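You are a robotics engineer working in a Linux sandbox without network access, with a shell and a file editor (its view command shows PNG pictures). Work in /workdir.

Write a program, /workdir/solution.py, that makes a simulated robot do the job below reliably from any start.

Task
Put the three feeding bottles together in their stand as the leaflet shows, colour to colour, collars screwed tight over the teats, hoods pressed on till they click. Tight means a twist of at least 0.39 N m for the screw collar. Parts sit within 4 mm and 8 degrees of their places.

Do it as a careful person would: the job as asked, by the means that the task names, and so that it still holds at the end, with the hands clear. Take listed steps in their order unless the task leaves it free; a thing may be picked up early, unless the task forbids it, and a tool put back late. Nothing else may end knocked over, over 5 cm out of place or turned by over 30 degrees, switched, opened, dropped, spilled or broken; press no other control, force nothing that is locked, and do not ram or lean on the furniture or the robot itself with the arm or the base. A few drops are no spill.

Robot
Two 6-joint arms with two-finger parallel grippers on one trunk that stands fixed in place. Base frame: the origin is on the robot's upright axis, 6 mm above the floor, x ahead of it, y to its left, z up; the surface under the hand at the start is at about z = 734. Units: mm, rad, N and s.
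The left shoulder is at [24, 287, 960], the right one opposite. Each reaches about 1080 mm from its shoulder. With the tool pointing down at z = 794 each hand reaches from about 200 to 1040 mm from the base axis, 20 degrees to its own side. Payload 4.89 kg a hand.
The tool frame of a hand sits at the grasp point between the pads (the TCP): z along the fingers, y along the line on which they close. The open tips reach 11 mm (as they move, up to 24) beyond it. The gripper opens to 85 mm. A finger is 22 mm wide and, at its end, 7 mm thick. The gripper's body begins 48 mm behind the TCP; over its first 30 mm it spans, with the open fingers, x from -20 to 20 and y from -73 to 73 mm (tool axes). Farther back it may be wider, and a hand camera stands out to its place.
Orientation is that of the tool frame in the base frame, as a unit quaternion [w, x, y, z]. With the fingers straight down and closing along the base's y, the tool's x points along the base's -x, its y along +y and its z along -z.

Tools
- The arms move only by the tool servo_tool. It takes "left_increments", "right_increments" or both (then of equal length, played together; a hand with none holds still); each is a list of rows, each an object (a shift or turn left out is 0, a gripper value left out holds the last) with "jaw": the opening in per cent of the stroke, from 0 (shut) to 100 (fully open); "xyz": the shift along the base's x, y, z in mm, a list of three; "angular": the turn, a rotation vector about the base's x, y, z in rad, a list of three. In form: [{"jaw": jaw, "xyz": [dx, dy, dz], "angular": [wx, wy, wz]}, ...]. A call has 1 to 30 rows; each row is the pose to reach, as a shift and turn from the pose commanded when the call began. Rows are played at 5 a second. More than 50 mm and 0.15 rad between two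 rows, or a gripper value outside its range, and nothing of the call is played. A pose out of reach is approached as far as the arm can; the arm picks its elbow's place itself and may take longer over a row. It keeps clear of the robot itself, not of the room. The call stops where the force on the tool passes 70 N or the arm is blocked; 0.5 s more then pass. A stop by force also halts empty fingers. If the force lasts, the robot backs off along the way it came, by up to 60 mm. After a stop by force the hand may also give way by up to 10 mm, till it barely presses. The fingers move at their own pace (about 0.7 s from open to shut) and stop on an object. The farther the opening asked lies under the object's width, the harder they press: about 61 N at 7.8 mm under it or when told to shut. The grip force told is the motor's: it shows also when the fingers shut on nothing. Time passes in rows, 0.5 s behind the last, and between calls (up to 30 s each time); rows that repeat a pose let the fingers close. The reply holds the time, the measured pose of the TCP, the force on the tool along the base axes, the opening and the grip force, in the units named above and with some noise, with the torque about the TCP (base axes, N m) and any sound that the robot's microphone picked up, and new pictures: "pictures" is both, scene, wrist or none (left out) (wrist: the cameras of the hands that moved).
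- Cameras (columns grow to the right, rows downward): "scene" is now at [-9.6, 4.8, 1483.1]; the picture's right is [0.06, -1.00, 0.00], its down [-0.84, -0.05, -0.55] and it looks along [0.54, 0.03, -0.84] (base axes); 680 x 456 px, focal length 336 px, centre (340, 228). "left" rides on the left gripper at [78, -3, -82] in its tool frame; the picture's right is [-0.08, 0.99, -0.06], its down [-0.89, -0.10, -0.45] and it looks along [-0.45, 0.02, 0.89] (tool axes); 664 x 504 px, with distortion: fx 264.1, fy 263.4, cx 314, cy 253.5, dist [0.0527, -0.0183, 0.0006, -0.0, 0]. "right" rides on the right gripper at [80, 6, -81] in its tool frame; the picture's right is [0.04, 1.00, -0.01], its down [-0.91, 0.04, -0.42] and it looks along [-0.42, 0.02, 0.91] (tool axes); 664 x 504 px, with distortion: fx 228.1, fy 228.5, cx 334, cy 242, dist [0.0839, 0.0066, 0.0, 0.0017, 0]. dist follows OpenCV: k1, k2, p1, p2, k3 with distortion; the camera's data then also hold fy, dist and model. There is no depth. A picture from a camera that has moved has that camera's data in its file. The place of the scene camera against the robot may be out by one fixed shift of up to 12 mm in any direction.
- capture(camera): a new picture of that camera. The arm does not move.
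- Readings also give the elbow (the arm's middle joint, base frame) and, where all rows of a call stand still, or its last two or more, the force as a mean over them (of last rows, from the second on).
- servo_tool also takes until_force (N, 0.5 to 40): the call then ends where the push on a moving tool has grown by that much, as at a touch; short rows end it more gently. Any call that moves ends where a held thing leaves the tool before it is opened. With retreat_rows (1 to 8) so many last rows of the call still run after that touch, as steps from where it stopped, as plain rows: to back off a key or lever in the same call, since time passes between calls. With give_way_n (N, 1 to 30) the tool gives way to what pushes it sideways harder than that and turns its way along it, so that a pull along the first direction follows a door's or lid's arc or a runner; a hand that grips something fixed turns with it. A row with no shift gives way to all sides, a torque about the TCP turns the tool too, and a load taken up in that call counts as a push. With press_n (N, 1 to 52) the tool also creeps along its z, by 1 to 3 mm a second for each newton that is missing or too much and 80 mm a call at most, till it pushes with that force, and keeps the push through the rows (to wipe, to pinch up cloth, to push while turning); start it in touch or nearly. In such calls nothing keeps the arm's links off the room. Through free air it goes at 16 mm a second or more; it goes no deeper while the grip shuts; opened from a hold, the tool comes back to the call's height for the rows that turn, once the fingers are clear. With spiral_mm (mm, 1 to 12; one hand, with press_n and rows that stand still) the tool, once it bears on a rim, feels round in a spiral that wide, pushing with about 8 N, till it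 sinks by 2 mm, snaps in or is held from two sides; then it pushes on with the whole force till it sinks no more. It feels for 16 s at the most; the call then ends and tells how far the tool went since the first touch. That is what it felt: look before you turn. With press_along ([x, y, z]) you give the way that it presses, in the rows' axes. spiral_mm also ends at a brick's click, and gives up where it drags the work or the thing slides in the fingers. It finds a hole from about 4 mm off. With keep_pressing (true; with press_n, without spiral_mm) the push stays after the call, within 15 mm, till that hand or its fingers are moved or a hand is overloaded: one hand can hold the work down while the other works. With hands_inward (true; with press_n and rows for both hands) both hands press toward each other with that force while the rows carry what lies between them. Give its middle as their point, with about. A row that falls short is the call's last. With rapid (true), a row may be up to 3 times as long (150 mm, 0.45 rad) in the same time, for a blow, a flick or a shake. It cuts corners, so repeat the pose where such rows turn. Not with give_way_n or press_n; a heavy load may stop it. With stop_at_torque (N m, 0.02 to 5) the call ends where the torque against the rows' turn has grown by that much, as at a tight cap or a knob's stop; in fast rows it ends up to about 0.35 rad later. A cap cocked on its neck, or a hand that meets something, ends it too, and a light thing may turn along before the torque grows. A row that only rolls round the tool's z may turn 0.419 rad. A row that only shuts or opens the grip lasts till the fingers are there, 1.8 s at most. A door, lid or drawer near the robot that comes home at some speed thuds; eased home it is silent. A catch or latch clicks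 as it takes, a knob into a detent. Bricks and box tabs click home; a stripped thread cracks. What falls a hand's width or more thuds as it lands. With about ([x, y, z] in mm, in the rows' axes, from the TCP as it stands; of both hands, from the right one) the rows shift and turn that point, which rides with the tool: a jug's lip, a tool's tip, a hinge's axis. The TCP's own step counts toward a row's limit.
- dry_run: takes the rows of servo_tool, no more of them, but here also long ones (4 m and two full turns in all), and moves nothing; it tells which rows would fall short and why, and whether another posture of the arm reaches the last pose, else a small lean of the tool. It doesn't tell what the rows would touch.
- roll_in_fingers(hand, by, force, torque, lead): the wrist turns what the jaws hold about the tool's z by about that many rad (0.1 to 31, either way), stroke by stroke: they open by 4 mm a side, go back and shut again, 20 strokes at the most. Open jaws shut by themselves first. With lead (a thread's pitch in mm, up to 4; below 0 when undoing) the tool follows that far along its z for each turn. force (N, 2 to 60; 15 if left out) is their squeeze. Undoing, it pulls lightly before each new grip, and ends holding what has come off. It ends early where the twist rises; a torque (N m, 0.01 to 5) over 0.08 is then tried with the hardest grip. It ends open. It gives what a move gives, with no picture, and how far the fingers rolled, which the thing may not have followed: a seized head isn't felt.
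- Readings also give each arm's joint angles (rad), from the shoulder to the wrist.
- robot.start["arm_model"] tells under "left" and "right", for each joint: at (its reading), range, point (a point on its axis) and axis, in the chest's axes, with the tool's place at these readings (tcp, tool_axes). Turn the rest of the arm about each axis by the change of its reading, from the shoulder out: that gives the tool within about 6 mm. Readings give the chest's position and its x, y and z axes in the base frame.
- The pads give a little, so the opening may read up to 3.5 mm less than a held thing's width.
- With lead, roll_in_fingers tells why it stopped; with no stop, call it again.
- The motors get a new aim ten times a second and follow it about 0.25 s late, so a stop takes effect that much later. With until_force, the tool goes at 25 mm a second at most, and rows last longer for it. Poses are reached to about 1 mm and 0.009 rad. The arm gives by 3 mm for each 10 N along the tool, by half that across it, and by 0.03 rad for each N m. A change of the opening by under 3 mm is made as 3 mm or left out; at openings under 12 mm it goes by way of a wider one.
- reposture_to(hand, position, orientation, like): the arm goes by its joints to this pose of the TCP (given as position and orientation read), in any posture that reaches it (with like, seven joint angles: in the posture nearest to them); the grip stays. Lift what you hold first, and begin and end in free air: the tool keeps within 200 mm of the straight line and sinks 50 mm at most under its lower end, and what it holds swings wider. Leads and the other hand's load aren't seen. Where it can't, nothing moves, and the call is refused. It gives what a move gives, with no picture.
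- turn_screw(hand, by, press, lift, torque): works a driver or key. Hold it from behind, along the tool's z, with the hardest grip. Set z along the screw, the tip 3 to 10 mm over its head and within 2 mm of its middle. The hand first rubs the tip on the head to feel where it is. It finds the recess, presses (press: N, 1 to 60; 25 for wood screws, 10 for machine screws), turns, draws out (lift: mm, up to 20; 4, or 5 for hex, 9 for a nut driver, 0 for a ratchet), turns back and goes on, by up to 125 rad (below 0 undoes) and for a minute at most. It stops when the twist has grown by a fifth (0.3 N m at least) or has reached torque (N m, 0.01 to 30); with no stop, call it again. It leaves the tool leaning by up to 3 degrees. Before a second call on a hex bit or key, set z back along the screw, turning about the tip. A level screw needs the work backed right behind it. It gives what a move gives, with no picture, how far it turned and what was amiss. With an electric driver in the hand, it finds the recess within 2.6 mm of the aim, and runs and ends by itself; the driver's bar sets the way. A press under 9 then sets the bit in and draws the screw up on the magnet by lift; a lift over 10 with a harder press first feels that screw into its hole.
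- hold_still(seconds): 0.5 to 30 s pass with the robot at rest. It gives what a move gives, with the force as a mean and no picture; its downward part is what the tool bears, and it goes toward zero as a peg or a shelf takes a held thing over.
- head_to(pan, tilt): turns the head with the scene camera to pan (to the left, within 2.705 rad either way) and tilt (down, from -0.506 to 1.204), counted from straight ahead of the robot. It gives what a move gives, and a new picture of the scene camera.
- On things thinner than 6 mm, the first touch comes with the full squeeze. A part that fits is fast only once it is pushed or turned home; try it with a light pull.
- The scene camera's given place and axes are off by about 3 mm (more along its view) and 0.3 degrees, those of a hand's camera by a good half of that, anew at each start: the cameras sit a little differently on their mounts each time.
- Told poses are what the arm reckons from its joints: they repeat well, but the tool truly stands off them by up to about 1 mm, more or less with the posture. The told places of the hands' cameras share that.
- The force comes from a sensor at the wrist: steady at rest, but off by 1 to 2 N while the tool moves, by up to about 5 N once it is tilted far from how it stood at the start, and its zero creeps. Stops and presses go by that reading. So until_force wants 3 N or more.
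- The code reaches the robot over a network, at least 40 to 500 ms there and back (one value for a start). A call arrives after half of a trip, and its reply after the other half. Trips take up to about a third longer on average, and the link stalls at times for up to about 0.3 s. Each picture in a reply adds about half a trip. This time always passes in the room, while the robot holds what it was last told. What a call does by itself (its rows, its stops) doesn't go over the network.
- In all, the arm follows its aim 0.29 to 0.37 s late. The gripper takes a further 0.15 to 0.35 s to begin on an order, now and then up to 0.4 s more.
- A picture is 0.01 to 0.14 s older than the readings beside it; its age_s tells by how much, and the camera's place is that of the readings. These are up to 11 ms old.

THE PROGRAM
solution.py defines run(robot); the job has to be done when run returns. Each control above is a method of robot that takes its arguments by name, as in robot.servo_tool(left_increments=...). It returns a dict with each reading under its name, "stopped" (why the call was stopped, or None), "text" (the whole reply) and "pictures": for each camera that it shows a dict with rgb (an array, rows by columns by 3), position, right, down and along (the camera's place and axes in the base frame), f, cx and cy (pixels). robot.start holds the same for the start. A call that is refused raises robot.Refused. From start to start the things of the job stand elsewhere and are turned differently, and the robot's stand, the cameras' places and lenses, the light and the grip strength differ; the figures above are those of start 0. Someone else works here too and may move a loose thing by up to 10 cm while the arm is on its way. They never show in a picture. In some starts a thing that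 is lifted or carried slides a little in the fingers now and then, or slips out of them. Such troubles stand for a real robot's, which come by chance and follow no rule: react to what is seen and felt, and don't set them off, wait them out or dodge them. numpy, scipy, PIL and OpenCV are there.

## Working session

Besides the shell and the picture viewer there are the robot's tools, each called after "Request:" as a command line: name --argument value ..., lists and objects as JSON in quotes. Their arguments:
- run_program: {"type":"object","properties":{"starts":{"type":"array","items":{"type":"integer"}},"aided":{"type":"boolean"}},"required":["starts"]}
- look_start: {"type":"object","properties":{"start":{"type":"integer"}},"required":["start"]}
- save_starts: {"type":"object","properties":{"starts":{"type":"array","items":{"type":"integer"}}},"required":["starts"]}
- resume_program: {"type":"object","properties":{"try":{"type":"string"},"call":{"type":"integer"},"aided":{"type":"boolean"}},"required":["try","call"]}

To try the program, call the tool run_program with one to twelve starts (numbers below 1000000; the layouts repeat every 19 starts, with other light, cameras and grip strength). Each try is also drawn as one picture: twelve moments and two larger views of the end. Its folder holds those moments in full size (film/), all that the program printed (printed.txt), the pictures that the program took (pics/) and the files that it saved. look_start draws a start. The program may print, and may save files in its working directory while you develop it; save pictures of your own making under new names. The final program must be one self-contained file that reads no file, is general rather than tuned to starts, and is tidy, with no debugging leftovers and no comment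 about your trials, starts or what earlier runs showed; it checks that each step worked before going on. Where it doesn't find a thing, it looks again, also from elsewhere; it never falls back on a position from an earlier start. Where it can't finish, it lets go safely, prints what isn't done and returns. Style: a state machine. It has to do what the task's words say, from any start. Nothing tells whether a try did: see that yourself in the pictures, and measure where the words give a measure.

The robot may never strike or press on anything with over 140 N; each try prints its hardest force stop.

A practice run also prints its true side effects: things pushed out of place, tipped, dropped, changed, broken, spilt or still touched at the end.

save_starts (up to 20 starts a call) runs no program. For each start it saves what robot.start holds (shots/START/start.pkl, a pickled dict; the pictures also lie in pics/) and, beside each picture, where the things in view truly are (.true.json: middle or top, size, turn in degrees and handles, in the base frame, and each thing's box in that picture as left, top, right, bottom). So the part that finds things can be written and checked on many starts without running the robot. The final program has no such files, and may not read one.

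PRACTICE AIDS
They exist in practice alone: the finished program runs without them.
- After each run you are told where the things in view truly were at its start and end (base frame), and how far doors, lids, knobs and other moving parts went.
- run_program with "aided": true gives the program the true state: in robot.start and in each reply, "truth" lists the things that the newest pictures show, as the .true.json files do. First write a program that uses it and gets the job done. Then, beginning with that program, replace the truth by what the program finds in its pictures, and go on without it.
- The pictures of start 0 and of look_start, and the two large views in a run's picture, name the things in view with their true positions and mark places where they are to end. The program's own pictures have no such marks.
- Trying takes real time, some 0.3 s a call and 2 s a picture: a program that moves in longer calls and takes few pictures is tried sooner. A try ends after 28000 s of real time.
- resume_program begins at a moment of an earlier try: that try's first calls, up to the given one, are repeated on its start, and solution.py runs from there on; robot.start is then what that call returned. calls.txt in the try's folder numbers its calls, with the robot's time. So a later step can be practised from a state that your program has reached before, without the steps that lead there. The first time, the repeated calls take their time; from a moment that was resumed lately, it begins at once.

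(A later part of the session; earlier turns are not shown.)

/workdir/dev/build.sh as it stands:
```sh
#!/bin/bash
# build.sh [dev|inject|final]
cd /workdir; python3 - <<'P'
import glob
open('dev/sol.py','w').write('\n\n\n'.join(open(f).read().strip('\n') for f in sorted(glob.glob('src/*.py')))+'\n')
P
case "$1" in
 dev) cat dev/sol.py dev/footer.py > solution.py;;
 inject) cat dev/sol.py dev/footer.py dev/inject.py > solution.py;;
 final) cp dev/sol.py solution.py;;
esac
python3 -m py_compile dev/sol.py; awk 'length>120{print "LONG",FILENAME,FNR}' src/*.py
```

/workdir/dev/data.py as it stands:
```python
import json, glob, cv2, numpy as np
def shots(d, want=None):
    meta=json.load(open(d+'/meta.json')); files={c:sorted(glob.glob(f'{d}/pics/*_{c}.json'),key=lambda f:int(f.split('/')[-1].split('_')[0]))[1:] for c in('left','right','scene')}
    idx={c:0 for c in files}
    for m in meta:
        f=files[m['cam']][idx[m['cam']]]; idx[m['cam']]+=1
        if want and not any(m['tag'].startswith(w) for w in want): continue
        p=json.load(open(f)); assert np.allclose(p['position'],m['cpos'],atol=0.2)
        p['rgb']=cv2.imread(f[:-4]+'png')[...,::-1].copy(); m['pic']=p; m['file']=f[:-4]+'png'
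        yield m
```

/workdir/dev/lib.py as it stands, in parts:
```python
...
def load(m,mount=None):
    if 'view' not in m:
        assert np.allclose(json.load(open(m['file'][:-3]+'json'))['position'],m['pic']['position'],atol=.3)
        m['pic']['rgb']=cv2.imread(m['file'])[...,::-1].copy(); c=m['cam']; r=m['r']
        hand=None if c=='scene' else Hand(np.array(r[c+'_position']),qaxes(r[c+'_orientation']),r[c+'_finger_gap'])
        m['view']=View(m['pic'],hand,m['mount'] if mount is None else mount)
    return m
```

Request:
run_program --starts '[7001,7002,7003,7004,7005,7006,7007,7008,7009,7010]'

```text
start 7001: the program ran to its end; ended at 1283 s after 572 calls; force stops 0; side effects: none; picture: runs/035_start7001/film.png
truly, at the start (base frame, mm): bottle stand middle [628.0, 19.0, 759.0], turned -77.0 degrees; feeding bottle middle [682.0, 325.0, 793.0], turned 92.0 degrees; latex teat middle [510.0, 19.0, 769.0], turned 23.0 degrees; feeding bottle middle [522.0, 277.0, 793.0], turned 135.0 degrees; latex teat middle [441.0, 312.0, 769.0], turned -2.0 degrees; feeding bottle middle [489.0, 102.0, 793.0], turned 26.0 degrees; latex teat middle [700.0, 178.0, 769.0], turned 25.0 degrees; screw collar middle [633.0, -454.0, 757.0], turned 24.0 degrees; teat hood middle [623.0, -265.0, 768.0], turned 146.0 degrees; screw collar middle [694.0, -179.0, 757.0], turned 107.0 degrees; teat hood middle [506.0, -91.0, 768.0], turned 41.0 degrees; screw collar middle [822.0, -114.0, 757.0], turned -165.0 degrees; teat hood middle [528.0, -311.0, 768.0], turned 61.0 degrees
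truly, at the end (base frame, mm): bottle stand middle [629.0, 20.0, 759.0], turned -77.0 degrees; feeding bottle middle [614.0, 109.0, 800.0], turned 86.0 degrees; latex teat middle [656.0, -68.0, 866.0], turned 28.0 degrees; feeding bottle middle [634.0, 20.0, 800.0], turned 121.0 degrees; latex teat middle [615.0, 109.0, 866.0], turned -1.0 degrees; feeding bottle middle [655.0, -68.0, 800.0], turned 17.0 degrees; latex teat middle [634.0, 19.0, 866.0], turned 4.0 degrees; screw collar middle [614.0, 109.0, 849.0], turned 96.0 degrees; teat hood middle [614.0, 109.0, 878.0], turned -179.0 degrees; screw collar middle [634.0, 20.0, 849.0], turned 115.0 degrees; teat hood middle [634.0, 20.0, 878.0], turned 83.0 degrees; screw collar middle [655.0, -68.0, 849.0], turned -124.0 degrees; teat hood middle [655.0, -68.0, 878.0], turned 96.0 degrees
pick: the fingers missed the bottle
Done.

start 7002: the program ran to its end; ended at 1154 s after 546 calls; force stops 0; side effects: none; picture: runs/035_start7002/film.png
truly, at the start (base frame, mm): bottle stand middle [475.0, -58.0, 749.0], turned -76.0 degrees; feeding bottle middle [342.0, 223.0, 781.0], turned 75.0 degrees; latex teat middle [574.0, 376.0, 758.0], turned 165.0 degrees; feeding bottle middle [583.0, 166.0, 781.0], turned -68.0 degrees; latex teat middle [748.0, -359.0, 758.0], turned 107.0 degrees; feeding bottle middle [284.0, 297.0, 781.0], turned -34.0 degrees; latex teat middle [387.0, -50.0, 758.0], turned -3.0 degrees; screw collar middle [310.0, 23.0, 746.0], turned -26.0 degrees; teat hood middle [601.0, -47.0, 757.0], turned 79.0 degrees; screw collar middle [574.0, -255.0, 746.0], turned 120.0 degrees; teat hood middle [760.0, -274.0, 757.0], turned -116.0 degrees; screw collar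 middle [345.0, -150.0, 746.0], turned -48.0 degrees; teat hood middle [589.0, -116.0, 757.0], turned -3.0 degrees; bottle leaflet middle [790.0, 49.0, 870.0], turned -82.0 degrees
truly, at the end (base frame, mm): bottle stand middle [476.0, -58.0, 749.0], turned -76.0 degrees; feeding bottle middle [458.0, 30.0, 787.0], turned 59.0 degrees; latex teat middle [458.0, 29.0, 851.0], turned 117.0 degrees; feeding bottle middle [481.0, -57.0, 787.0], turned -87.0 degrees; latex teat middle [502.0, -142.0, 851.0], turned 134.0 degrees; feeding bottle middle [501.0, -142.0, 787.0], turned -66.0 degrees; latex teat middle [481.0, -58.0, 851.0], turned -54.0 degrees; screw collar middle [458.0, 30.0, 834.0], turned 37.0 degrees; teat hood middle [458.0, 30.0, 862.0], turned 63.0 degrees; screw collar middle [481.0, -57.0, 834.0], turned -151.0 degrees; teat hood middle [481.0, -57.0, 862.0], turned -80.0 degrees; screw collar middle [501.0, -142.0, 834.0], turned 24.0 degrees; teat hood middle [501.0, -142.0, 862.0], turned -4.0 degrees
Done.

start 7003: the program ran to its end; ended at 1268 s after 569 calls; force stops 0; side effects: none; picture: runs/035_start7003/film.png
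truly, at the start (base frame, mm): bottle stand middle [510.0, -2.0, 756.0], turned 1.0 degrees; feeding bottle middle [757.0, -26.0, 787.0], turned -96.0 degrees; latex teat middle [676.0, -185.0, 765.0], turned -98.0 degrees; feeding bottle middle [552.0, 163.0, 787.0], turned -120.0 degrees; latex teat middle [494.0, -439.0, 765.0], turned -154.0 degrees; feeding bottle middle [489.0, 303.0, 787.0], turned -64.0 degrees; latex teat middle [589.0, -343.0, 765.0], turned -140.0 degrees; screw collar middle [509.0, -238.0, 754.0], turned 138.0 degrees; teat hood middle [423.0, 173.0, 764.0], turned -72.0 degrees; screw collar middle [386.0, -239.0, 754.0], turned -82.0 degrees; teat hood middle [527.0, 86.0, 764.0], turned 92.0 degrees; screw collar middle [687.0, -434.0, 754.0], turned -64.0 degrees; teat hood middle [554.0, 363.0, 764.0], turned -5.0 degrees; bottle leaflet middle [902.0, 6.0, 873.0], turned -93.0 degrees
truly, at the end (base frame, mm): bottle stand middle [511.0, -2.0, 756.0], turned 1.0 degrees; feeding bottle middle [429.0, 1.0, 793.0], turned -112.0 degrees; feeding bottle middle [512.0, 3.0, 793.0], turned -114.0 degrees; feeding bottle middle [594.0, 3.0, 793.0], turned -91.0 degrees; screw collar middle [429.0, 1.0, 837.0], turned -170.0 degrees; teat hood middle [429.0, 1.0, 864.0], turned -71.0 degrees; screw collar middle [512.0, 3.0, 837.0], turned -52.0 degrees; teat hood middle [512.0, 3.0, 864.0], turned 130.0 degrees; screw collar middle [594.0, 3.0, 837.0], turned -36.0 degrees; teat hood middle [594.0, 3.0, 863.0], turned -41.0 degrees
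pick: the fingers missed the bottle
Done.

start 7004: the program ran to its end; ended at 1221 s after 606 calls; force stops 0; side effects: none; picture: runs/035_start7004/film.png
truly, at the start (base frame, mm): bottle stand middle [493.0, -36.0, 752.0], turned 77.0 degrees; feeding bottle middle [642.0, 218.0, 785.0], turned 37.0 degrees; latex teat middle [416.0, -299.0, 761.0], turned 72.0 degrees; feeding bottle middle [483.0, 288.0, 785.0], turned -147.0 degrees; latex teat middle [435.0, 372.0, 761.0], turned 154.0 degrees; feeding bottle middle [666.0, 26.0, 785.0], turned 108.0 degrees; latex teat middle [433.0, 184.0, 761.0], turned -30.0 degrees; screw collar middle [606.0, -52.0, 750.0], turned 135.0 degrees; teat hood middle [582.0, -393.0, 761.0], turned 1.0 degrees; screw collar middle [499.0, -268.0, 750.0], turned 34.0 degrees; teat hood middle [352.0, -248.0, 761.0], turned 136.0 degrees; screw collar middle [641.0, -287.0, 750.0], turned -3.0 degrees; teat hood middle [691.0, 101.0, 761.0], turned -88.0 degrees; bottle leaflet middle [853.0, -54.0, 864.0], turned -97.0 degrees
truly, at the end (base frame, mm): bottle stand middle [493.0, -36.0, 752.0], turned 77.0 degrees; feeding bottle middle [468.0, -122.0, 791.0], turned -24.0 degrees; latex teat middle [509.0, 53.0, 855.0], turned 61.0 degrees; feeding bottle middle [489.0, -35.0, 791.0], turned 167.0 degrees; latex teat middle [468.0, -122.0, 855.0], turned 77.0 degrees; feeding bottle middle [510.0, 52.0, 791.0], turned 55.0 degrees; latex teat middle [489.0, -35.0, 855.0], turned -60.0 degrees; screw collar middle [468.0, -122.0, 838.0], turned 48.0 degrees; teat hood middle [468.0, -122.0, 867.0], turned 57.0 degrees; screw collar middle [489.0, -35.0, 838.0], turned -78.0 degrees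; teat hood middle [489.0, -35.0, 867.0], turned 167.0 degrees; screw collar middle [510.0, 52.0, 838.0], turned -69.0 degrees; teat hood middle [510.0, 52.0, 867.0], turned -86.0 degrees
Done.

start 7005: the program ran to its end; ended at 1257 s after 610 calls; force stops 0; side effects: none; picture: runs/035_start7005/film.png
truly, at the start (base frame, mm): bottle stand middle [563.0, 1.0, 747.0], turned -80.0 degrees; feeding bottle middle [610.0, 455.0, 781.0], turned 174.0 degrees; latex teat middle [607.0, -200.0, 756.0], turned 36.0 degrees; feeding bottle middle [746.0, 66.0, 781.0], turned 176.0 degrees; latex teat middle [390.0, 185.0, 756.0], turned -72.0 degrees; feeding bottle middle [451.0, 101.0, 781.0], turned -9.0 degrees; latex teat middle [526.0, 302.0, 756.0], turned -174.0 degrees; screw collar middle [681.0, -254.0, 744.0], turned 61.0 degrees; teat hood middle [432.0, -123.0, 756.0], turned 33.0 degrees; screw collar middle [718.0, -420.0, 744.0], turned -161.0 degrees; teat hood middle [447.0, -297.0, 756.0], turned 16.0 degrees; screw collar middle [506.0, -367.0, 744.0], turned 52.0 degrees; teat hood middle [578.0, 383.0, 756.0], turned 47.0 degrees
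truly, at the end (base frame, mm): bottle stand middle [565.0, 1.0, 747.0], turned -80.0 degrees; feeding bottle middle [556.0, 92.0, 787.0], turned 123.0 degrees; feeding bottle middle [570.0, 2.0, 787.0], turned 155.0 degrees; feeding bottle middle [586.0, -89.0, 787.0], turned -10.0 degrees; screw collar middle [556.0, 92.0, 836.0], turned 154.0 degrees; teat hood middle [556.0, 92.0, 865.0], turned 73.0 degrees; screw collar middle [570.0, 2.0, 836.0], turned -48.0 degrees; teat hood middle [570.0, 2.0, 865.0], turned 49.0 degrees; screw collar middle [586.0, -89.0, 836.0], turned 152.0 degrees; teat hood middle [586.0, -89.0, 865.0], turned -3.0 degrees
pick: the fingers missed the hood
Done.

start 7006: the program ran to its end; ended at 1329 s after 591 calls; force stops 0; side effects: none; picture: runs/035_start7006/film.png
truly, at the start (base frame, mm): bottle stand middle [450.0, -76.0, 759.0], turned 74.0 degrees; feeding bottle middle [646.0, 101.0, 792.0], turned -38.0 degrees; latex teat middle [402.0, 371.0, 768.0], turned -106.0 degrees; feeding bottle middle [432.0, 278.0, 792.0], turned -105.0 degrees; latex teat middle [635.0, -133.0, 768.0], turned -103.0 degrees; feeding bottle middle [485.0, 168.0, 792.0], turned -172.0 degrees; latex teat middle [362.0, -261.0, 768.0], turned 177.0 degrees; screw collar middle [706.0, -438.0, 756.0], turned -166.0 degrees; teat hood middle [578.0, -262.0, 768.0], turned 177.0 degrees; screw collar middle [429.0, -308.0, 756.0], turned -151.0 degrees; teat hood middle [703.0, 370.0, 768.0], turned 155.0 degrees; screw collar middle [359.0, -414.0, 756.0], turned -39.0 degrees; teat hood middle [562.0, 261.0, 768.0], turned 152.0 degrees; bottle leaflet middle [833.0, 26.0, 868.0], turned -103.0 degrees
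truly, at the end (base frame, mm): bottle stand middle [450.0, -77.0, 759.0], turned 74.0 degrees; feeding bottle middle [421.0, -163.0, 798.0], turned -86.0 degrees; feeding bottle middle [446.0, -77.0, 798.0], turned -148.0 degrees; feeding bottle middle [471.0, 13.0, 798.0], turned 141.0 degrees; screw collar middle [421.0, -163.0, 846.0], turned 103.0 degrees; teat hood middle [421.0, -163.0, 875.0], turned -154.0 degrees; screw collar middle [446.0, -77.0, 846.0], turned 117.0 degrees; teat hood middle [446.0, -77.0, 875.0], turned 79.0 degrees; screw collar middle [471.0, 13.0, 846.0], turned -105.0 degrees; teat hood middle [471.0, 13.0, 875.0], turned 136.0 degrees
Done.

start 7007: the program ran to its end; ended at 1171 s after 593 calls; force stops 0; side effects: none; picture: runs/035_start7007/film.png
truly, at the start (base frame, mm): bottle stand middle [383.0, 0.0, 747.0], turned 86.0 degrees; feeding bottle middle [627.0, 105.0, 778.0], turned 105.0 degrees; latex teat middle [500.0, -465.0, 756.0], turned 80.0 degrees; feeding bottle middle [449.0, 244.0, 778.0], turned 162.0 degrees; latex teat middle [540.0, 76.0, 756.0], turned 111.0 degrees; feeding bottle middle [438.0, 406.0, 778.0], turned 30.0 degrees; latex teat middle [691.0, -291.0, 756.0], turned 43.0 degrees; screw collar middle [428.0, -313.0, 745.0], turned 126.0 degrees; teat hood middle [367.0, 304.0, 756.0], turned 170.0 degrees; screw collar middle [549.0, -163.0, 745.0], turned -122.0 degrees; teat hood middle [521.0, 286.0, 756.0], turned -47.0 degrees; screw collar middle [541.0, -367.0, 745.0], turned 38.0 degrees; teat hood middle [519.0, -42.0, 756.0], turned -155.0 degrees; bottle leaflet middle [807.0, 74.0, 875.0], turned -82.0 degrees
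truly, at the end (base frame, mm): bottle stand middle [384.0, 0.0, 747.0], turned 86.0 degrees; feeding bottle middle [376.0, -85.0, 784.0], turned 69.0 degrees; feeding bottle middle [379.0, 2.0, 784.0], turned 114.0 degrees; feeding bottle middle [384.0, 85.0, 784.0], turned -15.0 degrees; screw collar middle [376.0, -85.0, 828.0], turned 130.0 degrees; teat hood middle [376.0, -85.0, 855.0], turned 122.0 degrees; screw collar middle [379.0, 2.0, 828.0], turned -152.0 degrees; teat hood middle [379.0, 2.0, 855.0], turned -51.0 degrees; screw collar middle [384.0, 85.0, 828.0], turned 23.0 degrees; teat hood middle [384.0, 85.0, 855.0], turned -143.0 degrees
Done.

start 7008: the program ran to its end; ended at 1520 s after 799 calls; force stops 0; side effects: none; picture: runs/035_start7008/film.png
truly, at the start (base frame, mm): bottle stand middle [441.0, 117.0, 752.0], turned -178.0 degrees; feeding bottle middle [330.0, 232.0, 784.0], turned 0.0 degrees; latex teat middle [434.0, 367.0, 761.0], turned -120.0 degrees; feeding bottle middle [596.0, 410.0, 784.0], turned 49.0 degrees; latex teat middle [441.0, -203.0, 761.0], turned -162.0 degrees; feeding bottle middle [534.0, 473.0, 784.0], turned 50.0 degrees; latex teat middle [650.0, -218.0, 761.0], turned -90.0 degrees; screw collar middle [311.0, -33.0, 749.0], turned -102.0 degrees; teat hood middle [520.0, 274.0, 761.0], turned -41.0 degrees; screw collar middle [515.0, -51.0, 749.0], turned -149.0 degrees; teat hood middle [372.0, 387.0, 761.0], turned 119.0 degrees; screw collar middle [499.0, -253.0, 749.0], turned 152.0 degrees; teat hood middle [456.0, 15.0, 761.0], turned -74.0 degrees; bottle leaflet middle [774.0, 100.0, 872.0], turned -74.0 degrees
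truly, at the end (base frame, mm): bottle stand middle [441.0, 116.0, 752.0], turned -177.0 degrees; feeding bottle middle [530.0, 114.0, 790.0], turned 7.0 degrees; feeding bottle middle [442.0, 108.0, 790.0], turned 32.0 degrees; feeding bottle middle [355.0, 106.0, 790.0], turned -19.0 degrees; screw collar middle [530.0, 114.0, 836.0], turned -75.0 degrees; teat hood middle [530.0, 114.0, 864.0], turned -61.0 degrees; screw collar middle [442.0, 108.0, 836.0], turned -157.0 degrees; teat hood middle [442.0, 108.0, 864.0], turned 83.0 degrees; screw collar middle [355.0, 106.0, 836.0], turned 110.0 degrees; teat hood middle [355.0, 106.0, 864.0], turned -154.0 degrees
pick: the fingers missed the teat
seat: the blue hood does not go in
Done.

start 7009: the program ran to its end; ended at 1296 s after 598 calls; force stops 0; side effects: none; picture: runs/035_start7009/film.png
truly, at the start (base frame, mm): bottle stand middle [472.0, -175.0, 757.0], turned -101.0 degrees; feeding bottle middle [550.0, 344.0, 792.0], turned 159.0 degrees; latex teat middle [628.0, 39.0, 766.0], turned -121.0 degrees; feeding bottle middle [578.0, 191.0, 792.0], turned 21.0 degrees; latex teat middle [507.0, 168.0, 766.0], turned -13.0 degrees; feeding bottle middle [696.0, 174.0, 792.0], turned 176.0 degrees; latex teat middle [680.0, -40.0, 766.0], turned 134.0 degrees; screw collar middle [563.0, -518.0, 754.0], turned 157.0 degrees; teat hood middle [554.0, 51.0, 766.0], turned 132.0 degrees; screw collar middle [421.0, 63.0, 754.0], turned -112.0 degrees; teat hood middle [636.0, -205.0, 766.0], turned 114.0 degrees; screw collar middle [462.0, -447.0, 754.0], turned -100.0 degrees; teat hood middle [625.0, -448.0, 766.0], turned -9.0 degrees; bottle leaflet middle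 [889.0, -4.0, 876.0], turned -84.0 degrees
truly, at the end (base frame, mm): bottle stand middle [473.0, -174.0, 757.0], turned -101.0 degrees; feeding bottle middle [495.0, -83.0, 798.0], turned 125.0 degrees; latex teat middle [476.0, -174.0, 866.0], turned -123.0 degrees; feeding bottle middle [476.0, -175.0, 798.0], turned -22.0 degrees; feeding bottle middle [460.0, -267.0, 798.0], turned 132.0 degrees; latex teat middle [460.0, -268.0, 866.0], turned 111.0 degrees; screw collar middle [495.0, -83.0, 848.0], turned -15.0 degrees; teat hood middle [495.0, -83.0, 878.0], turned 137.0 degrees; screw collar middle [476.0, -175.0, 848.0], turned 27.0 degrees; teat hood middle [476.0, -175.0, 878.0], turned 111.0 degrees; screw collar middle [460.0, -267.0, 848.0], turned 120.0 degrees; teat hood middle [460.0, -267.0, 878.0], turned 40.0 degrees
pick: the fingers missed the teat
Done.

start 7010: the program ran to its end; ended at 1284 s after 574 calls; force stops 0; side effects: none; picture: runs/035_start7010/film.png
truly, at the start (base frame, mm): bottle stand middle [440.0, -61.0, 745.0], turned -87.0 degrees; feeding bottle middle [561.0, 213.0, 780.0], turned -25.0 degrees; latex teat middle [436.0, -425.0, 755.0], turned 177.0 degrees; feeding bottle middle [558.0, -58.0, 780.0], turned 163.0 degrees; latex teat middle [364.0, 162.0, 755.0], turned -6.0 degrees; feeding bottle middle [428.0, 260.0, 780.0], turned -27.0 degrees; latex teat middle [648.0, -355.0, 755.0], turned -13.0 degrees; screw collar middle [586.0, -139.0, 742.0], turned -32.0 degrees; teat hood middle [641.0, 81.0, 754.0], turned -168.0 degrees; screw collar middle [344.0, -138.0, 742.0], turned 61.0 degrees; teat hood middle [505.0, 361.0, 754.0], turned 165.0 degrees; screw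 collar middle [314.0, -374.0, 742.0], turned -163.0 degrees; teat hood middle [582.0, -254.0, 754.0], turned -89.0 degrees; bottle leaflet middle [816.0, -4.0, 860.0], turned -96.0 degrees
truly, at the end (base frame, mm): bottle stand middle [441.0, -60.0, 745.0], turned -87.0 degrees; feeding bottle middle [441.0, 34.0, 786.0], turned -52.0 degrees; feeding bottle middle [446.0, -62.0, 786.0], turned 162.0 degrees; feeding bottle middle [451.0, -154.0, 786.0], turned -69.0 degrees; screw collar middle [441.0, 34.0, 836.0], turned -164.0 degrees; teat hood middle [441.0, 34.0, 866.0], turned -180.0 degrees; screw collar middle [446.0, -62.0, 836.0], turned -58.0 degrees; teat hood middle [446.0, -62.0, 866.0], turned 109.0 degrees; screw collar middle [451.0, -154.0, 836.0], turned 80.0 degrees; teat hood middle [451.0, -154.0, 866.0], turned -63.0 degrees
seat: a part slipped out of the fingers
Done.
```

```bash
cd /workdir && cmp solution.py keep/solution_033_final.py && echo final-in-place; ls runs/035_start7008 runs/035_start7008/film; ls runs/035_start7008/pics | tr '\n' ' '; echo; head -5 runs/035_start7008/calls.txt | cut -c1-300; cat dev/v1.py
```

```text
final-in-place
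runs/035_start7008:
calls.txt
film
film.png
pics
printed.txt
solution.py

runs/035_start7008/film:
00_0s.png
01_49s.png
02_86s.png
03_156s.png
04_245s.png
05_341s.png
06_541s.png
07_706s.png
08_873s.png
09_1078s.png
10_1261s.png
11_1520s.png
000_left.json 000_left.png 000_right.json 000_right.png 000_scene.json 000_scene.png 006_scene.json 006_scene.png 008_left.json 008_left.png 011_left.json 011_left.png 013_left.json 013_left.png 016_left.json 016_left.png 019_left.json 019_left.png 024_right.json 024_right.png 027_right.json 027_right.png 029_right.json 029_right.png 032_right.json 032_right.png 035_right.json 035_right.png 039_right.json 039_right.png 042_right.json 042_right.png 044_right.json 044_right.png 048_left.json 048_left.png 051_left.json 051_left.png 053_left.json 053_left.png 057_left.json 057_left.png 059_left.json 059_left.png 067_left.json 067_left.png 071_left.json 071_left.png 077_left.json 077_left.png 080_left.json 080_left.png 082_left.json 082_left.png 089_left.json 089_left.png 093_left.json 093_left.png 099_left.json 099_left.png 101_left.json 101_left.png 104_left.json 104_left.png 111_left.json 111_left.png 114_left.json 114_left.png 120_left.json 120_left.png 123_left.json 123_left.png 126_left.json 126_left.png 134_left.json 134_left.png 137_left.json 137_left.png 143_left.json 143_left.png 145_left.json 145_left.png 147_left.json 147_left.png 157_left.json 157_left.png 159_left.json 159_left.png 161_left.json 161_left.png 163_left.json 163_left.png 165_left.json 165_left.png 168_left.json 168_left.png 170_left.json 170_left.png 173_right.json 173_right.png 175_right.json 175_right.png 178_right.json 178_right.png 183_left.json 183_left.png 185_left.json 185_left.png 192_left.json 192_left.png 196_left.json 196_left.png 201_left.json 201_left.png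 203_left.json 203_left.png 206_left.json 206_left.png 213_left.json 213_left.png 216_left.json 216_left.png 222_left.json 222_left.png 225_left.json 225_left.png 227_left.json 227_left.png 234_left.json 234_left.png 237_left.json 237_left.png 245_left.json 245_left.png 247_left.json 247_left.png 249_left.json 249_left.png 256_left.json 256_left.png 259_left.json 259_left.png 264_left.json 264_left.png 266_left.json 266_left.png 268_left.json 268_left.png 275_left.json 275_left.png 278_left.json 278_left.png 283_left.json 283_left.png 289_right.json 289_right.png 296_left.json 296_left.png 298_left.json 298_left.png 370_left.json 370_left.png 372_left.json 372_left.png 380_left.json 380_left.png 386_right.json 386_right.png 388_right.json 388_right.png 452_right.json 452_right.png 454_right.json 454_right.png 462_right.json 462_right.png 469_left.json 469_left.png 471_left.json 471_left.png 705_left.json 705_left.png 707_left.json 707_left.png 713_left.json 713_left.png 715_left.json 715_left.png 721_left.json 721_left.png 724_left.json 724_left.png 731_left.json 731_left.png 733_left.json 733_left.png 735_left.json 735_left.png 742_left.json 742_left.png 745_left.json 745_left.png 750_left.json 750_left.png 753_left.json 753_left.png 758_left.json 758_left.png 766_left.json 766_left.png 773_left.json 773_left.png 775_left.json 775_left.png 777_left.json 777_left.png 779_left.json 779_left.png 781_left.json 781_left.png 783_left.json 783_left.png 786_right.json 786_right.png 788_right.json 788_right.png 790_right.json 790_right.png 794_left.json 794_left.png 796_left.json 796_left.png 802_left.json 802_left.png 805_left.json 805_left.png 812_left.json 812_left.png 814_left.json 814_left.png 816_left.json 816_left.png 822_left.json 822_left.png 825_left.json 825_left.png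 832_left.json 832_left.png 836_left.json 836_left.png 845_left.json 845_left.png 853_left.json 853_left.png 855_left.json 855_left.png 857_left.json 857_left.png 859_left.json 859_left.png 
1 1.1 s servo_tool
2 4.0 s servo_tool
3 5.0 s servo_tool
4 7.9 s servo_tool
5 9.1 s head_to
import sys; sys.path.insert(0,'/workdir/dev')
from lib import *
d='/workdir/runs/'+sys.argv[1]; V=run_views(d)
ims=[]
for n in sys.argv[2:]:
    m=load(V[int(n)]); im=m['pic']['rgb'][...,::-1].copy(); cv2.putText(im,n,(5,20),0,0.7,(0,255,255),2); ims.append(im)
sheet(ims,'/workdir/pics/v1.png',min(len(ims),2))
```

```bash
cd /workdir && cat > dev/wells.py <<'E'
import numpy as np, json, glob, sys
def scale(start):
    for d in glob.glob('/workdir/shots/*'):
        if int(d.split('/')[-1]) % 19 == start % 19:
            for f in glob.glob(d + '/**/*.true.json', recursive=True):
                T = json.load(open(f)); T = T if isinstance(T, list) else T.get('things', T)
                for t in T:
                    if 'stand' in t['name']: return max(t['size']) / 280
def check(start, stand, yaw, bottles):
    s = scale(start); a = np.radians(yaw); R = np.array([[np.cos(a), np.sin(a)], [-np.sin(a), np.cos(a)]])
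    W = np.array([[-90, 5], [0, 5], [90, 5]]) * s @ R + stand
    print(start, 's %.3f' % s, np.linalg.norm(W - np.reshape(bottles, (3, 2)), axis=1).round(1))
E
cd dev && python3 - <<'P'
from wells import check
check(7001,(629,20),-77,(614,109,634,20,655,-68))
check(7002,(476,-58),-76,(458,30,481,-57,501,-142))
check(7003,(511,-2),1,(429,1,512,3,594,3))
check(7004,(493,-36),77,(468,-122,489,-35,510,52))
check(7005,(565,1),-80,(556,92,570,2,586,-89))
check(7006,(450,-77),74,(421,-163,446,-77,471,13))
check(7007,(384,0),86,(376,-85,379,2,384,85))
check(7008,(441,116),-177,(530,114,442,108,355,106))
check(7009,(473,-174),-101,(495,-83,476,-175,460,-267))
check(7010,(441,-60),-87,(441,34,446,-62,451,-154))
P
```

```text
7001 s 1.025 [2.2 1.2 0.8]
7002 s 0.979 [2.  0.3 1.1]
7003 s 0.925 [1.3 1.1 1.1]
7004 s 0.982 [1.  0.8 2.1]
7005 s 1.018 [1.9 0.1 0.7]
7006 s 1.000 [1.1 1.6 2.3]
7007 s 0.925 [3.3 1.7 2. ]
7008 s 0.964 [2.7 3.3 0.8]
7009 s 1.043 [1.  2.1 0.2]
7010 s 1.046 [0.4 2.3 0.3]
```

View /workdir/runs/035_start7008/film.png

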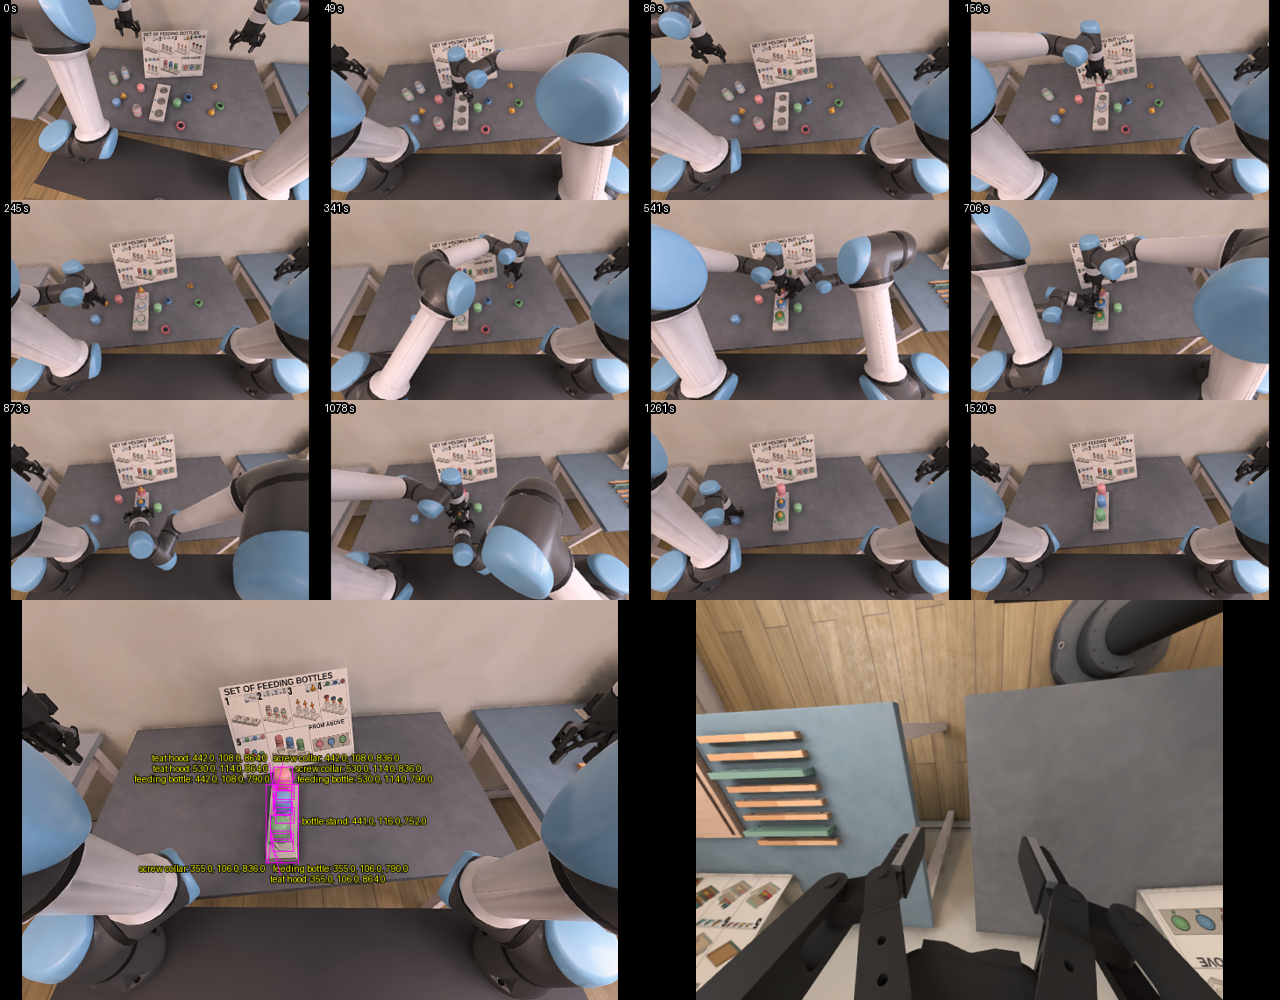

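```bash
cd /workdir; cat runs/035_start7008/printed.txt; awk 'NR>=430 && NR<=740{printf "%s:%s ", $1,$2; if($4!="servo_tool") printf "(%s) ",$4}' runs/035_start7008/calls.txt; echo; cd dev; sed -n 1,60p lib.py
```

```text
pick: the fingers missed the teat
seat: the blue hood does not go in
Done.
430:918.8 431:920.8 432:925.7 433:927.9 434:930.4 435:932.6 436:937.5 437:939.3 438:941.8 439:944.0 440:949.1 441:950.4 442:953.0 443:955.0 444:960.1 445:961.9 446:964.4 447:966.6 448:971.5 449:973.3 450:975.8 451:978.0 452:983.0 453:984.7 454:987.3 455:989.5 456:994.4 457:996.8 458:999.4 459:1001.5 460:1006.5 461:1008.6 462:1011.2 463:1013.2 464:1015.0 465:1016.0 466:1016.9 467:1017.8 468:1018.8 469:1019.7 470:1020.6 471:1021.6 472:1022.5 473:1023.5 474:1024.4 475:1025.3 476:1026.3 477:1027.2 478:1028.2 479:1029.1 480:1030.0 481:1031.0 482:1031.9 483:1032.8 484:1033.8 485:1034.7 486:1035.7 487:1036.6 488:1037.6 489:1038.5 490:1039.4 491:1040.4 492:1041.3 493:1042.2 494:1043.2 495:1044.1 496:1045.1 497:1046.0 498:1046.9 499:1047.9 500:1048.8 501:1049.8 502:1050.7 503:1051.6 504:1052.6 505:1053.5 506:1054.5 507:1055.4 508:1056.3 509:1057.3 510:1058.2 511:1059.2 512:1060.5 513:1062.2 514:1064.4 515:1066.4 516:1067.4 517:1068.3 518:1069.2 519:1070.2 520:1071.1 521:1072.1 522:1073.0 523:1073.9 524:1074.9 525:1075.8 526:1076.8 527:1077.7 528:1078.6 529:1079.6 530:1080.5 531:1081.5 532:1082.4 533:1083.4 534:1084.3 535:1085.2 536:1086.2 537:1087.2 538:1088.1 539:1089.0 540:1090.0 541:1090.9 542:1091.8 543:1093.6 544:1095.3 545:1097.5 546:1100.8 547:1101.8 548:1102.7 549:1103.7 550:1104.6 551:1105.5 552:1106.5 553:1107.5 554:1108.4 555:1109.5 556:1110.4 557:1111.4 558:1112.3 559:1113.2 560:1114.2 561:1115.1 562:1116.1 563:1117.0 564:1117.9 565:1118.9 566:1119.8 567:1120.8 568:1121.7 569:1122.7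 570:1123.6 571:1124.5 572:1125.5 573:1126.4 574:1127.4 575:1128.3 576:1129.2 577:1130.2 578:1131.1 579:1132.0 580:1133.0 581:1133.9 582:1134.9 583:1135.8 584:1136.8 585:1137.7 586:1138.6 587:1139.6 588:1140.5 589:1141.5 590:1142.4 591:1143.4 592:1144.3 593:1145.3 594:1146.2 595:1147.2 596:1148.1 597:1149.0 598:1150.0 599:1150.9 600:1151.9 601:1152.8 602:1153.8 603:1154.7 604:1155.6 605:1156.6 606:1157.5 607:1158.5 608:1159.4 609:1160.7 610:1162.7 611:1164.9 612:1165.9 613:1166.8 614:1167.7 615:1168.7 616:1169.6 617:1170.6 618:1171.5 619:1172.4 620:1173.4 621:1174.3 622:1175.3 623:1176.2 624:1177.2 625:1178.1 626:1179.0 627:1180.0 628:1180.9 629:1181.8 630:1182.8 631:1183.7 632:1184.9 633:1185.8 634:1186.7 635:1187.7 636:1188.6 637:1189.6 638:1190.5 639:1191.4 640:1192.4 641:1193.3 642:1194.2 643:1195.2 644:1196.5 645:1197.8 646:1199.6 647:1200.5 648:1201.9 649:1202.9 650:1206.3 651:1207.6 652:1210.0 653:1214.6 654:1218.0 655:1218.9 656:1220.3 657:1221.3 658:1223.1 659:1226.3 660:1228.6 661:1229.7 662:1232.1 663:1233.0 664:1234.6 665:1237.2 666:1238.1 667:1240.8 668:1242.8 669:1243.7 670:1245.5 671:1246.8 672:1248.3 673:1249.3 674:1252.5 675:1253.4 676:1254.8 677:1255.8 678:1257.4 679:1260.5 680:1262.5 681:1263.7 682:1266.7 683:1267.6 684:1269.4 685:1271.9 686:1272.8 687:1274.8 688:1292.2 689:1293.5 690:1294.8 691:1295.8 692:1297.6 693:1300.3 694:1301.3 695:1303.1 696:1320.5 697:1321.8 698:1323.2 699:1324.1 700:1325.9 701:1328.6 702:1330.4 703:1347.7 704:1349.0 705:1350.8 706:1351.8 707:1354.9 708:1357.6 709:1359.7 710:1361.1 711:1362.4 712:1365.1 713:1366.0 714:1367.7 715:1368.7 716:1370.4 717:1371.3 718:1373.3 719:1374.3 720:1376.7 721:1377.7 722:1379.8 723:1380.8 724:1382.6 725:1386.5 726:1387.4 727:1389.8 728:1390.7 729:1392.9 730:1393.9 731:1400.1 732:1403.3 733:1404.2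 734:1405.6 735:1406.6 736:1408.4 737:1411.6 738:1413.6 739:1414.8 740:1417.3 
import sys,pickle,json,time; sys.path.insert(0,'/workdir/dev')
from sol import *
import sol
from data import shots
np.set_printoptions(precision=2,suppress=True,linewidth=200)
KIND={'feeding bottle':'bottle','latex teat':'teat','screw collar':'collar','teat hood':'hood'}
def qaxes(q): return Rotation.from_quat([*q[1:],q[0]]).as_matrix().T
def views(starts,tags):
    cal=pickle.load(open('/workdir/keep/cal.pkl','rb'))
    for s in starts:
        for m in shots(f'/workdir/keep/c{s}',tags):
            if m['cam']=='scene': continue
            c=cal[s,m['cam']]
            m['view']=View(m['pic'],Hand(np.array(m['p']),qaxes(m['q']),m['gap']),c[5:]); m['cal']=c; m['start']=s
            yield m
def colour_of(part,view):
    if part.kind=='teat': return 'amber'
    l=PartModel(part).outlines(np.zeros(6),view)[0]
    if len(l.points)==0: return 'pink'
    px=view.project(l.points-2*l.outwards)
    return max(COLOURS,key=lambda c:view.sample(view.tint(c),px).mean())
def true_part(t,m):
    k=KIND[t['name']]; s=m['cal'][4]; z=t['centre'][2]-SHAPES[k].height*s/2
    if abs(z-m['cal'][2])<2.5: z=m['cal'][2]
    p=Part(k,'amber',s,np.array([*t['centre'][:2],z])); p.colour=colour_of(p,m['view']); return p
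def crop(m,part,extra=(),size=280):
    v=m['view']; c=v.project(part.middle); r=v.pixels_per_mm(part.middle)*np.hypot(part.radius,part.height/2)*1.35; k=size/2/r
    im=cv2.warpAffine(m['pic']['rgb'],np.array([[k,0,size/2-k*c[0]],[0,k,size/2-k*c[1]]]),(size,size),flags=cv2.INTER_CUBIC)[...,::-1].copy()
    for p,col in ((part,(0,255,255)),*[(e,(255,255,255)) for e in extra]):
        for q in v.project(PartModel(p).outlines(np.zeros(6),v)[0].points): cv2.circle(im,tuple(np.int32(16*((q-c)*k+size/2))),14,col,-1,cv2.LINE_AA,4)
    return im
def sheet(ims,path,cols=6):
    ims=list(ims)
    while len(ims)%cols: ims.append(ims[0]*0)
    cv2.imwrite(path,np.vstack([np.hstack(ims[i:i+cols]) for i in range(0,len(ims),cols)]))
import glob,os
def run_views(d, mount=None):
    """yield (call number, meta dict with 'view', 'pic', 'truth') for a run folder"""
    st,rec=pickle.load(open(d+'/rec.pkl','rb'))
    files={c:sorted(glob.glob(f'{d}/pics/*_{c}.json'),key=lambda f:int(f.split('/')[-1].split('_')[0]))[1:] for c in('left','right','scene')}
    idx={c:0 for c in files}; out={}
    mounts={}
    if os.path.exists(d+'/job.pkl'): mounts=pickle.load(open(d+'/job.pkl','rb'))
    for n,(name,k,r) in enumerate(rec,1):
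        for c,p in r['pictures'].items():
            f=files[c][idx[c]]; idx[c]+=1
            out[n]=dict(n=n,cam=c,file=f[:-4]+'png',pic=p,r=r,truth=r.get('truth'),mount=mounts.get(c,np.zeros(6)))
    return out
def load(m,mount=None):
    if 'view' not in m:
        assert np.allclose(json.load(open(m['file'][:-3]+'json'))['position'],m['pic']['position'],atol=.3)
        m['pic']['rgb']=cv2.imread(m['file'])[...,::-1].copy(); c=m['cam']; r=m['r']
        hand=None if c=='scene' else Hand(np.array(r[c+'_position']),qaxes(r[c+'_orientation']),r[c+'_finger_gap'])
        m['view']=View(m['pic'],hand,m['mount'] if mount is None else mount)
    return m
```

```bash
cd /workdir && python3 - <<'P'
import cv2,numpy as np
d='runs/035_start7008/pics/'
ims=[]
for n in ('707_left','742_left','745_left','750_left','753_left','758_left'):
    im=cv2.imread(d+n+'.png')[40:480,80:560]; cv2.putText(im,n,(5,20),0,0.7,(0,255,255),2); ims.append(im)
cv2.imwrite('pics/h7008.png',np.vstack([np.hstack(ims[:3]),np.hstack(ims[3:])]))
P
ls dev; cat runs/032_start616/solution.py | tail -60
```

```text
__pycache__
audit.py
base.py
build.sh
cam.py
collect.py
data.py
ed.py
exp_lasting.py
exp_teat.py
exp_torque.py
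footer.py
ih.py
inject.py
lib.py
mock.py
mont.py
nips.py
replay.py
sol.py
sol015.py
sol030.py
t1.py
t10.py
t11.py
t12.py
t13.py
t14.py
t15.py
t16.py
t17.py
t18.py
t19.py
t2.py
t20.py
t21.py
t22.py
t23.py
t3.py
t30.py
t31.py
t32.py
t33.py
t34.py
t35.py
t36.py
t37.py
t38.py
t39.py
t4.py
t40.py
t41.pkl
t41.py
t42.py
t43.py
t44.py
t45.py
t5.py
t6.py
t7.py
t8.py
t9.py
tile.py
v1.py
v2.py
wells.py
import numpy as np
def run(robot):
    s=robot.start
    h=max(('left','right'),key=lambda h:s[h+'_position'][2]); o='left' if h=='right' else 'right'
    f=open('exp.txt','w'); P=np.array(s[h+'_position'][:2])
    def yaw(r):
        w,x,y,z=r[h+'_orientation']; return np.degrees(2*np.arctan2(y,x))
    def R(r): return (r[h+'_torque'][2], r[o+'_torque'][2], r[h+'_joint angles'][6], yaw(r), r[h+'_position'][2], r['time'])
    def still(n):
        return np.array([R(robot.servo_tool(**{h+'_increments':[{'xyz':[0,0,0]}]})) for _ in range(n)])
    def truth():
        r=robot.capture(camera=h); T=r['truth']
        g=lambda n:[(t['yaw'],t['centre'][2]) for t in T if t['name']==n and np.hypot(*(np.array(t['centre'][:2])-P))<12]
        c,b=g('screw collar'),g('feeding bottle')
        return 'collar',c,'bottle',b,'rel',(c[0][0]-b[0][0])%360 if c and b else None
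    def show(tag,a): print(tag,'t%.0f j7 %.3f yaw %.1f z %.1f'%(a[-1,5],a[:,2].mean(),a[:,3].mean(),a[:,4].mean()),'mean %.2f sd %.2f'%(a[:,0].mean(),a[:,0].std()),*truth(),file=f,flush=True)
    show('start',still(2))
    robot.servo_tool(**{o+'_increments':[{'jaw':82}]})
    for _ in range(3): robot.hold_still(seconds=30)
    show('waited',still(2))
    robot.servo_tool(**{o+'_increments':[{'jaw':0}]})
    robot.servo_tool(**{h+'_increments':[{'jaw':0}]})
    show('gripped',still(5)); a=0
    for k in range(10):
        r=robot.servo_tool(**{h+'_increments':[{'angular':[0,0,-.03]}]}); a+=.03
        A=still(4); show('fw %.3f first %.2f Txy %s F %s'%(a,R(r)[0],r[h+'_torque'][:2],r[h+'_contact_force']),A)
        if A[:,0].mean()>1.0: break
    for k in range(10):
        r=robot.servo_tool(**{h+'_increments':[{'angular':[0,0,.04]}]}); a-=.04
        A=still(3); show('bk %.3f first %.2f Txy %s F %s'%(a,R(r)[0],r[h+'_torque'][:2],r[h+'_contact_force']),A)
```

View /workdir/pics/h7008.png

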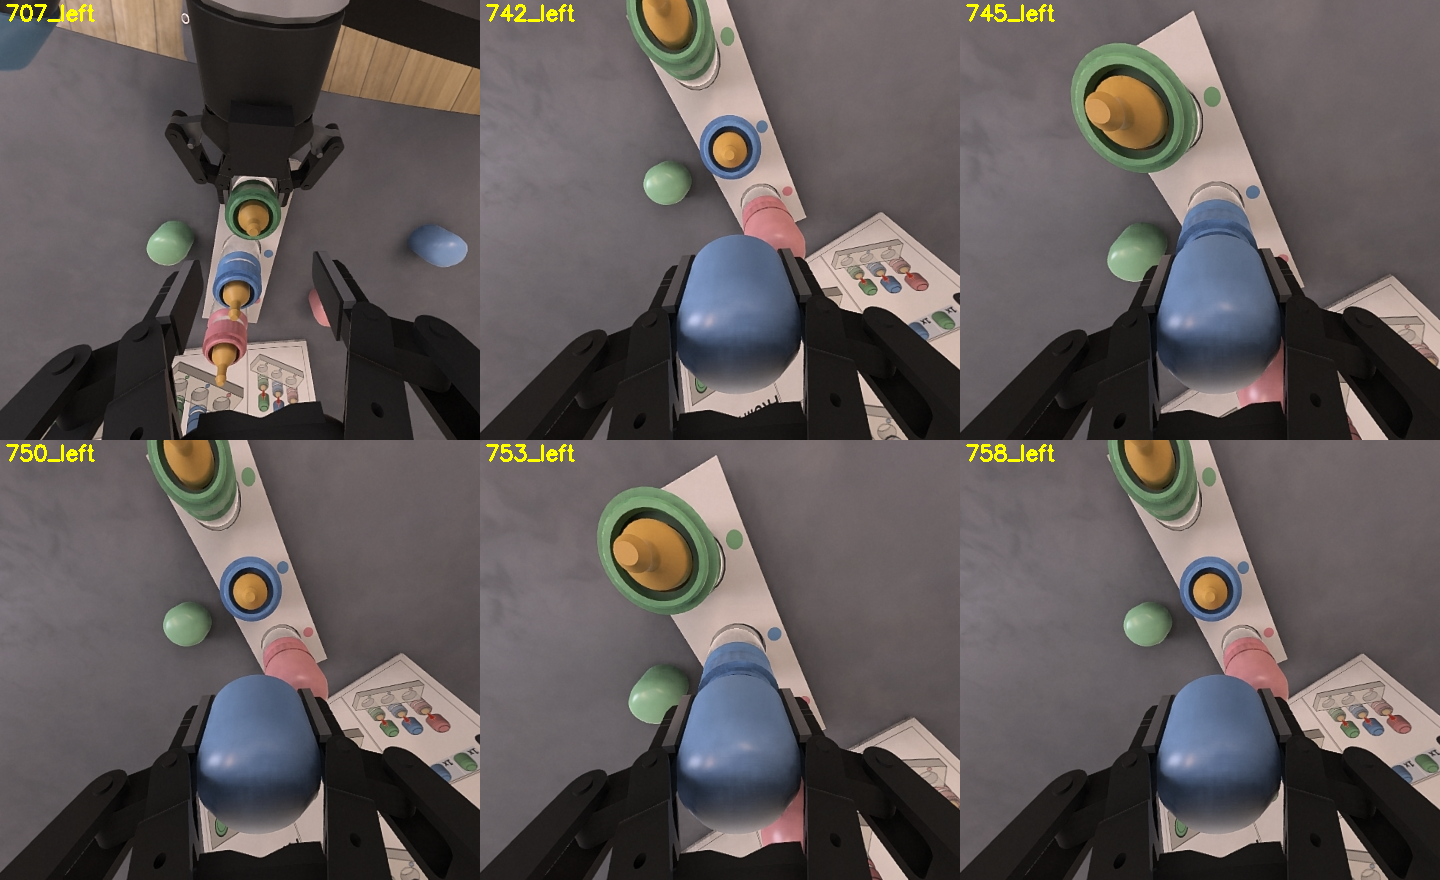

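```bash
cd /workdir && bash dev/build.sh dev
```

```text
(no output)
```

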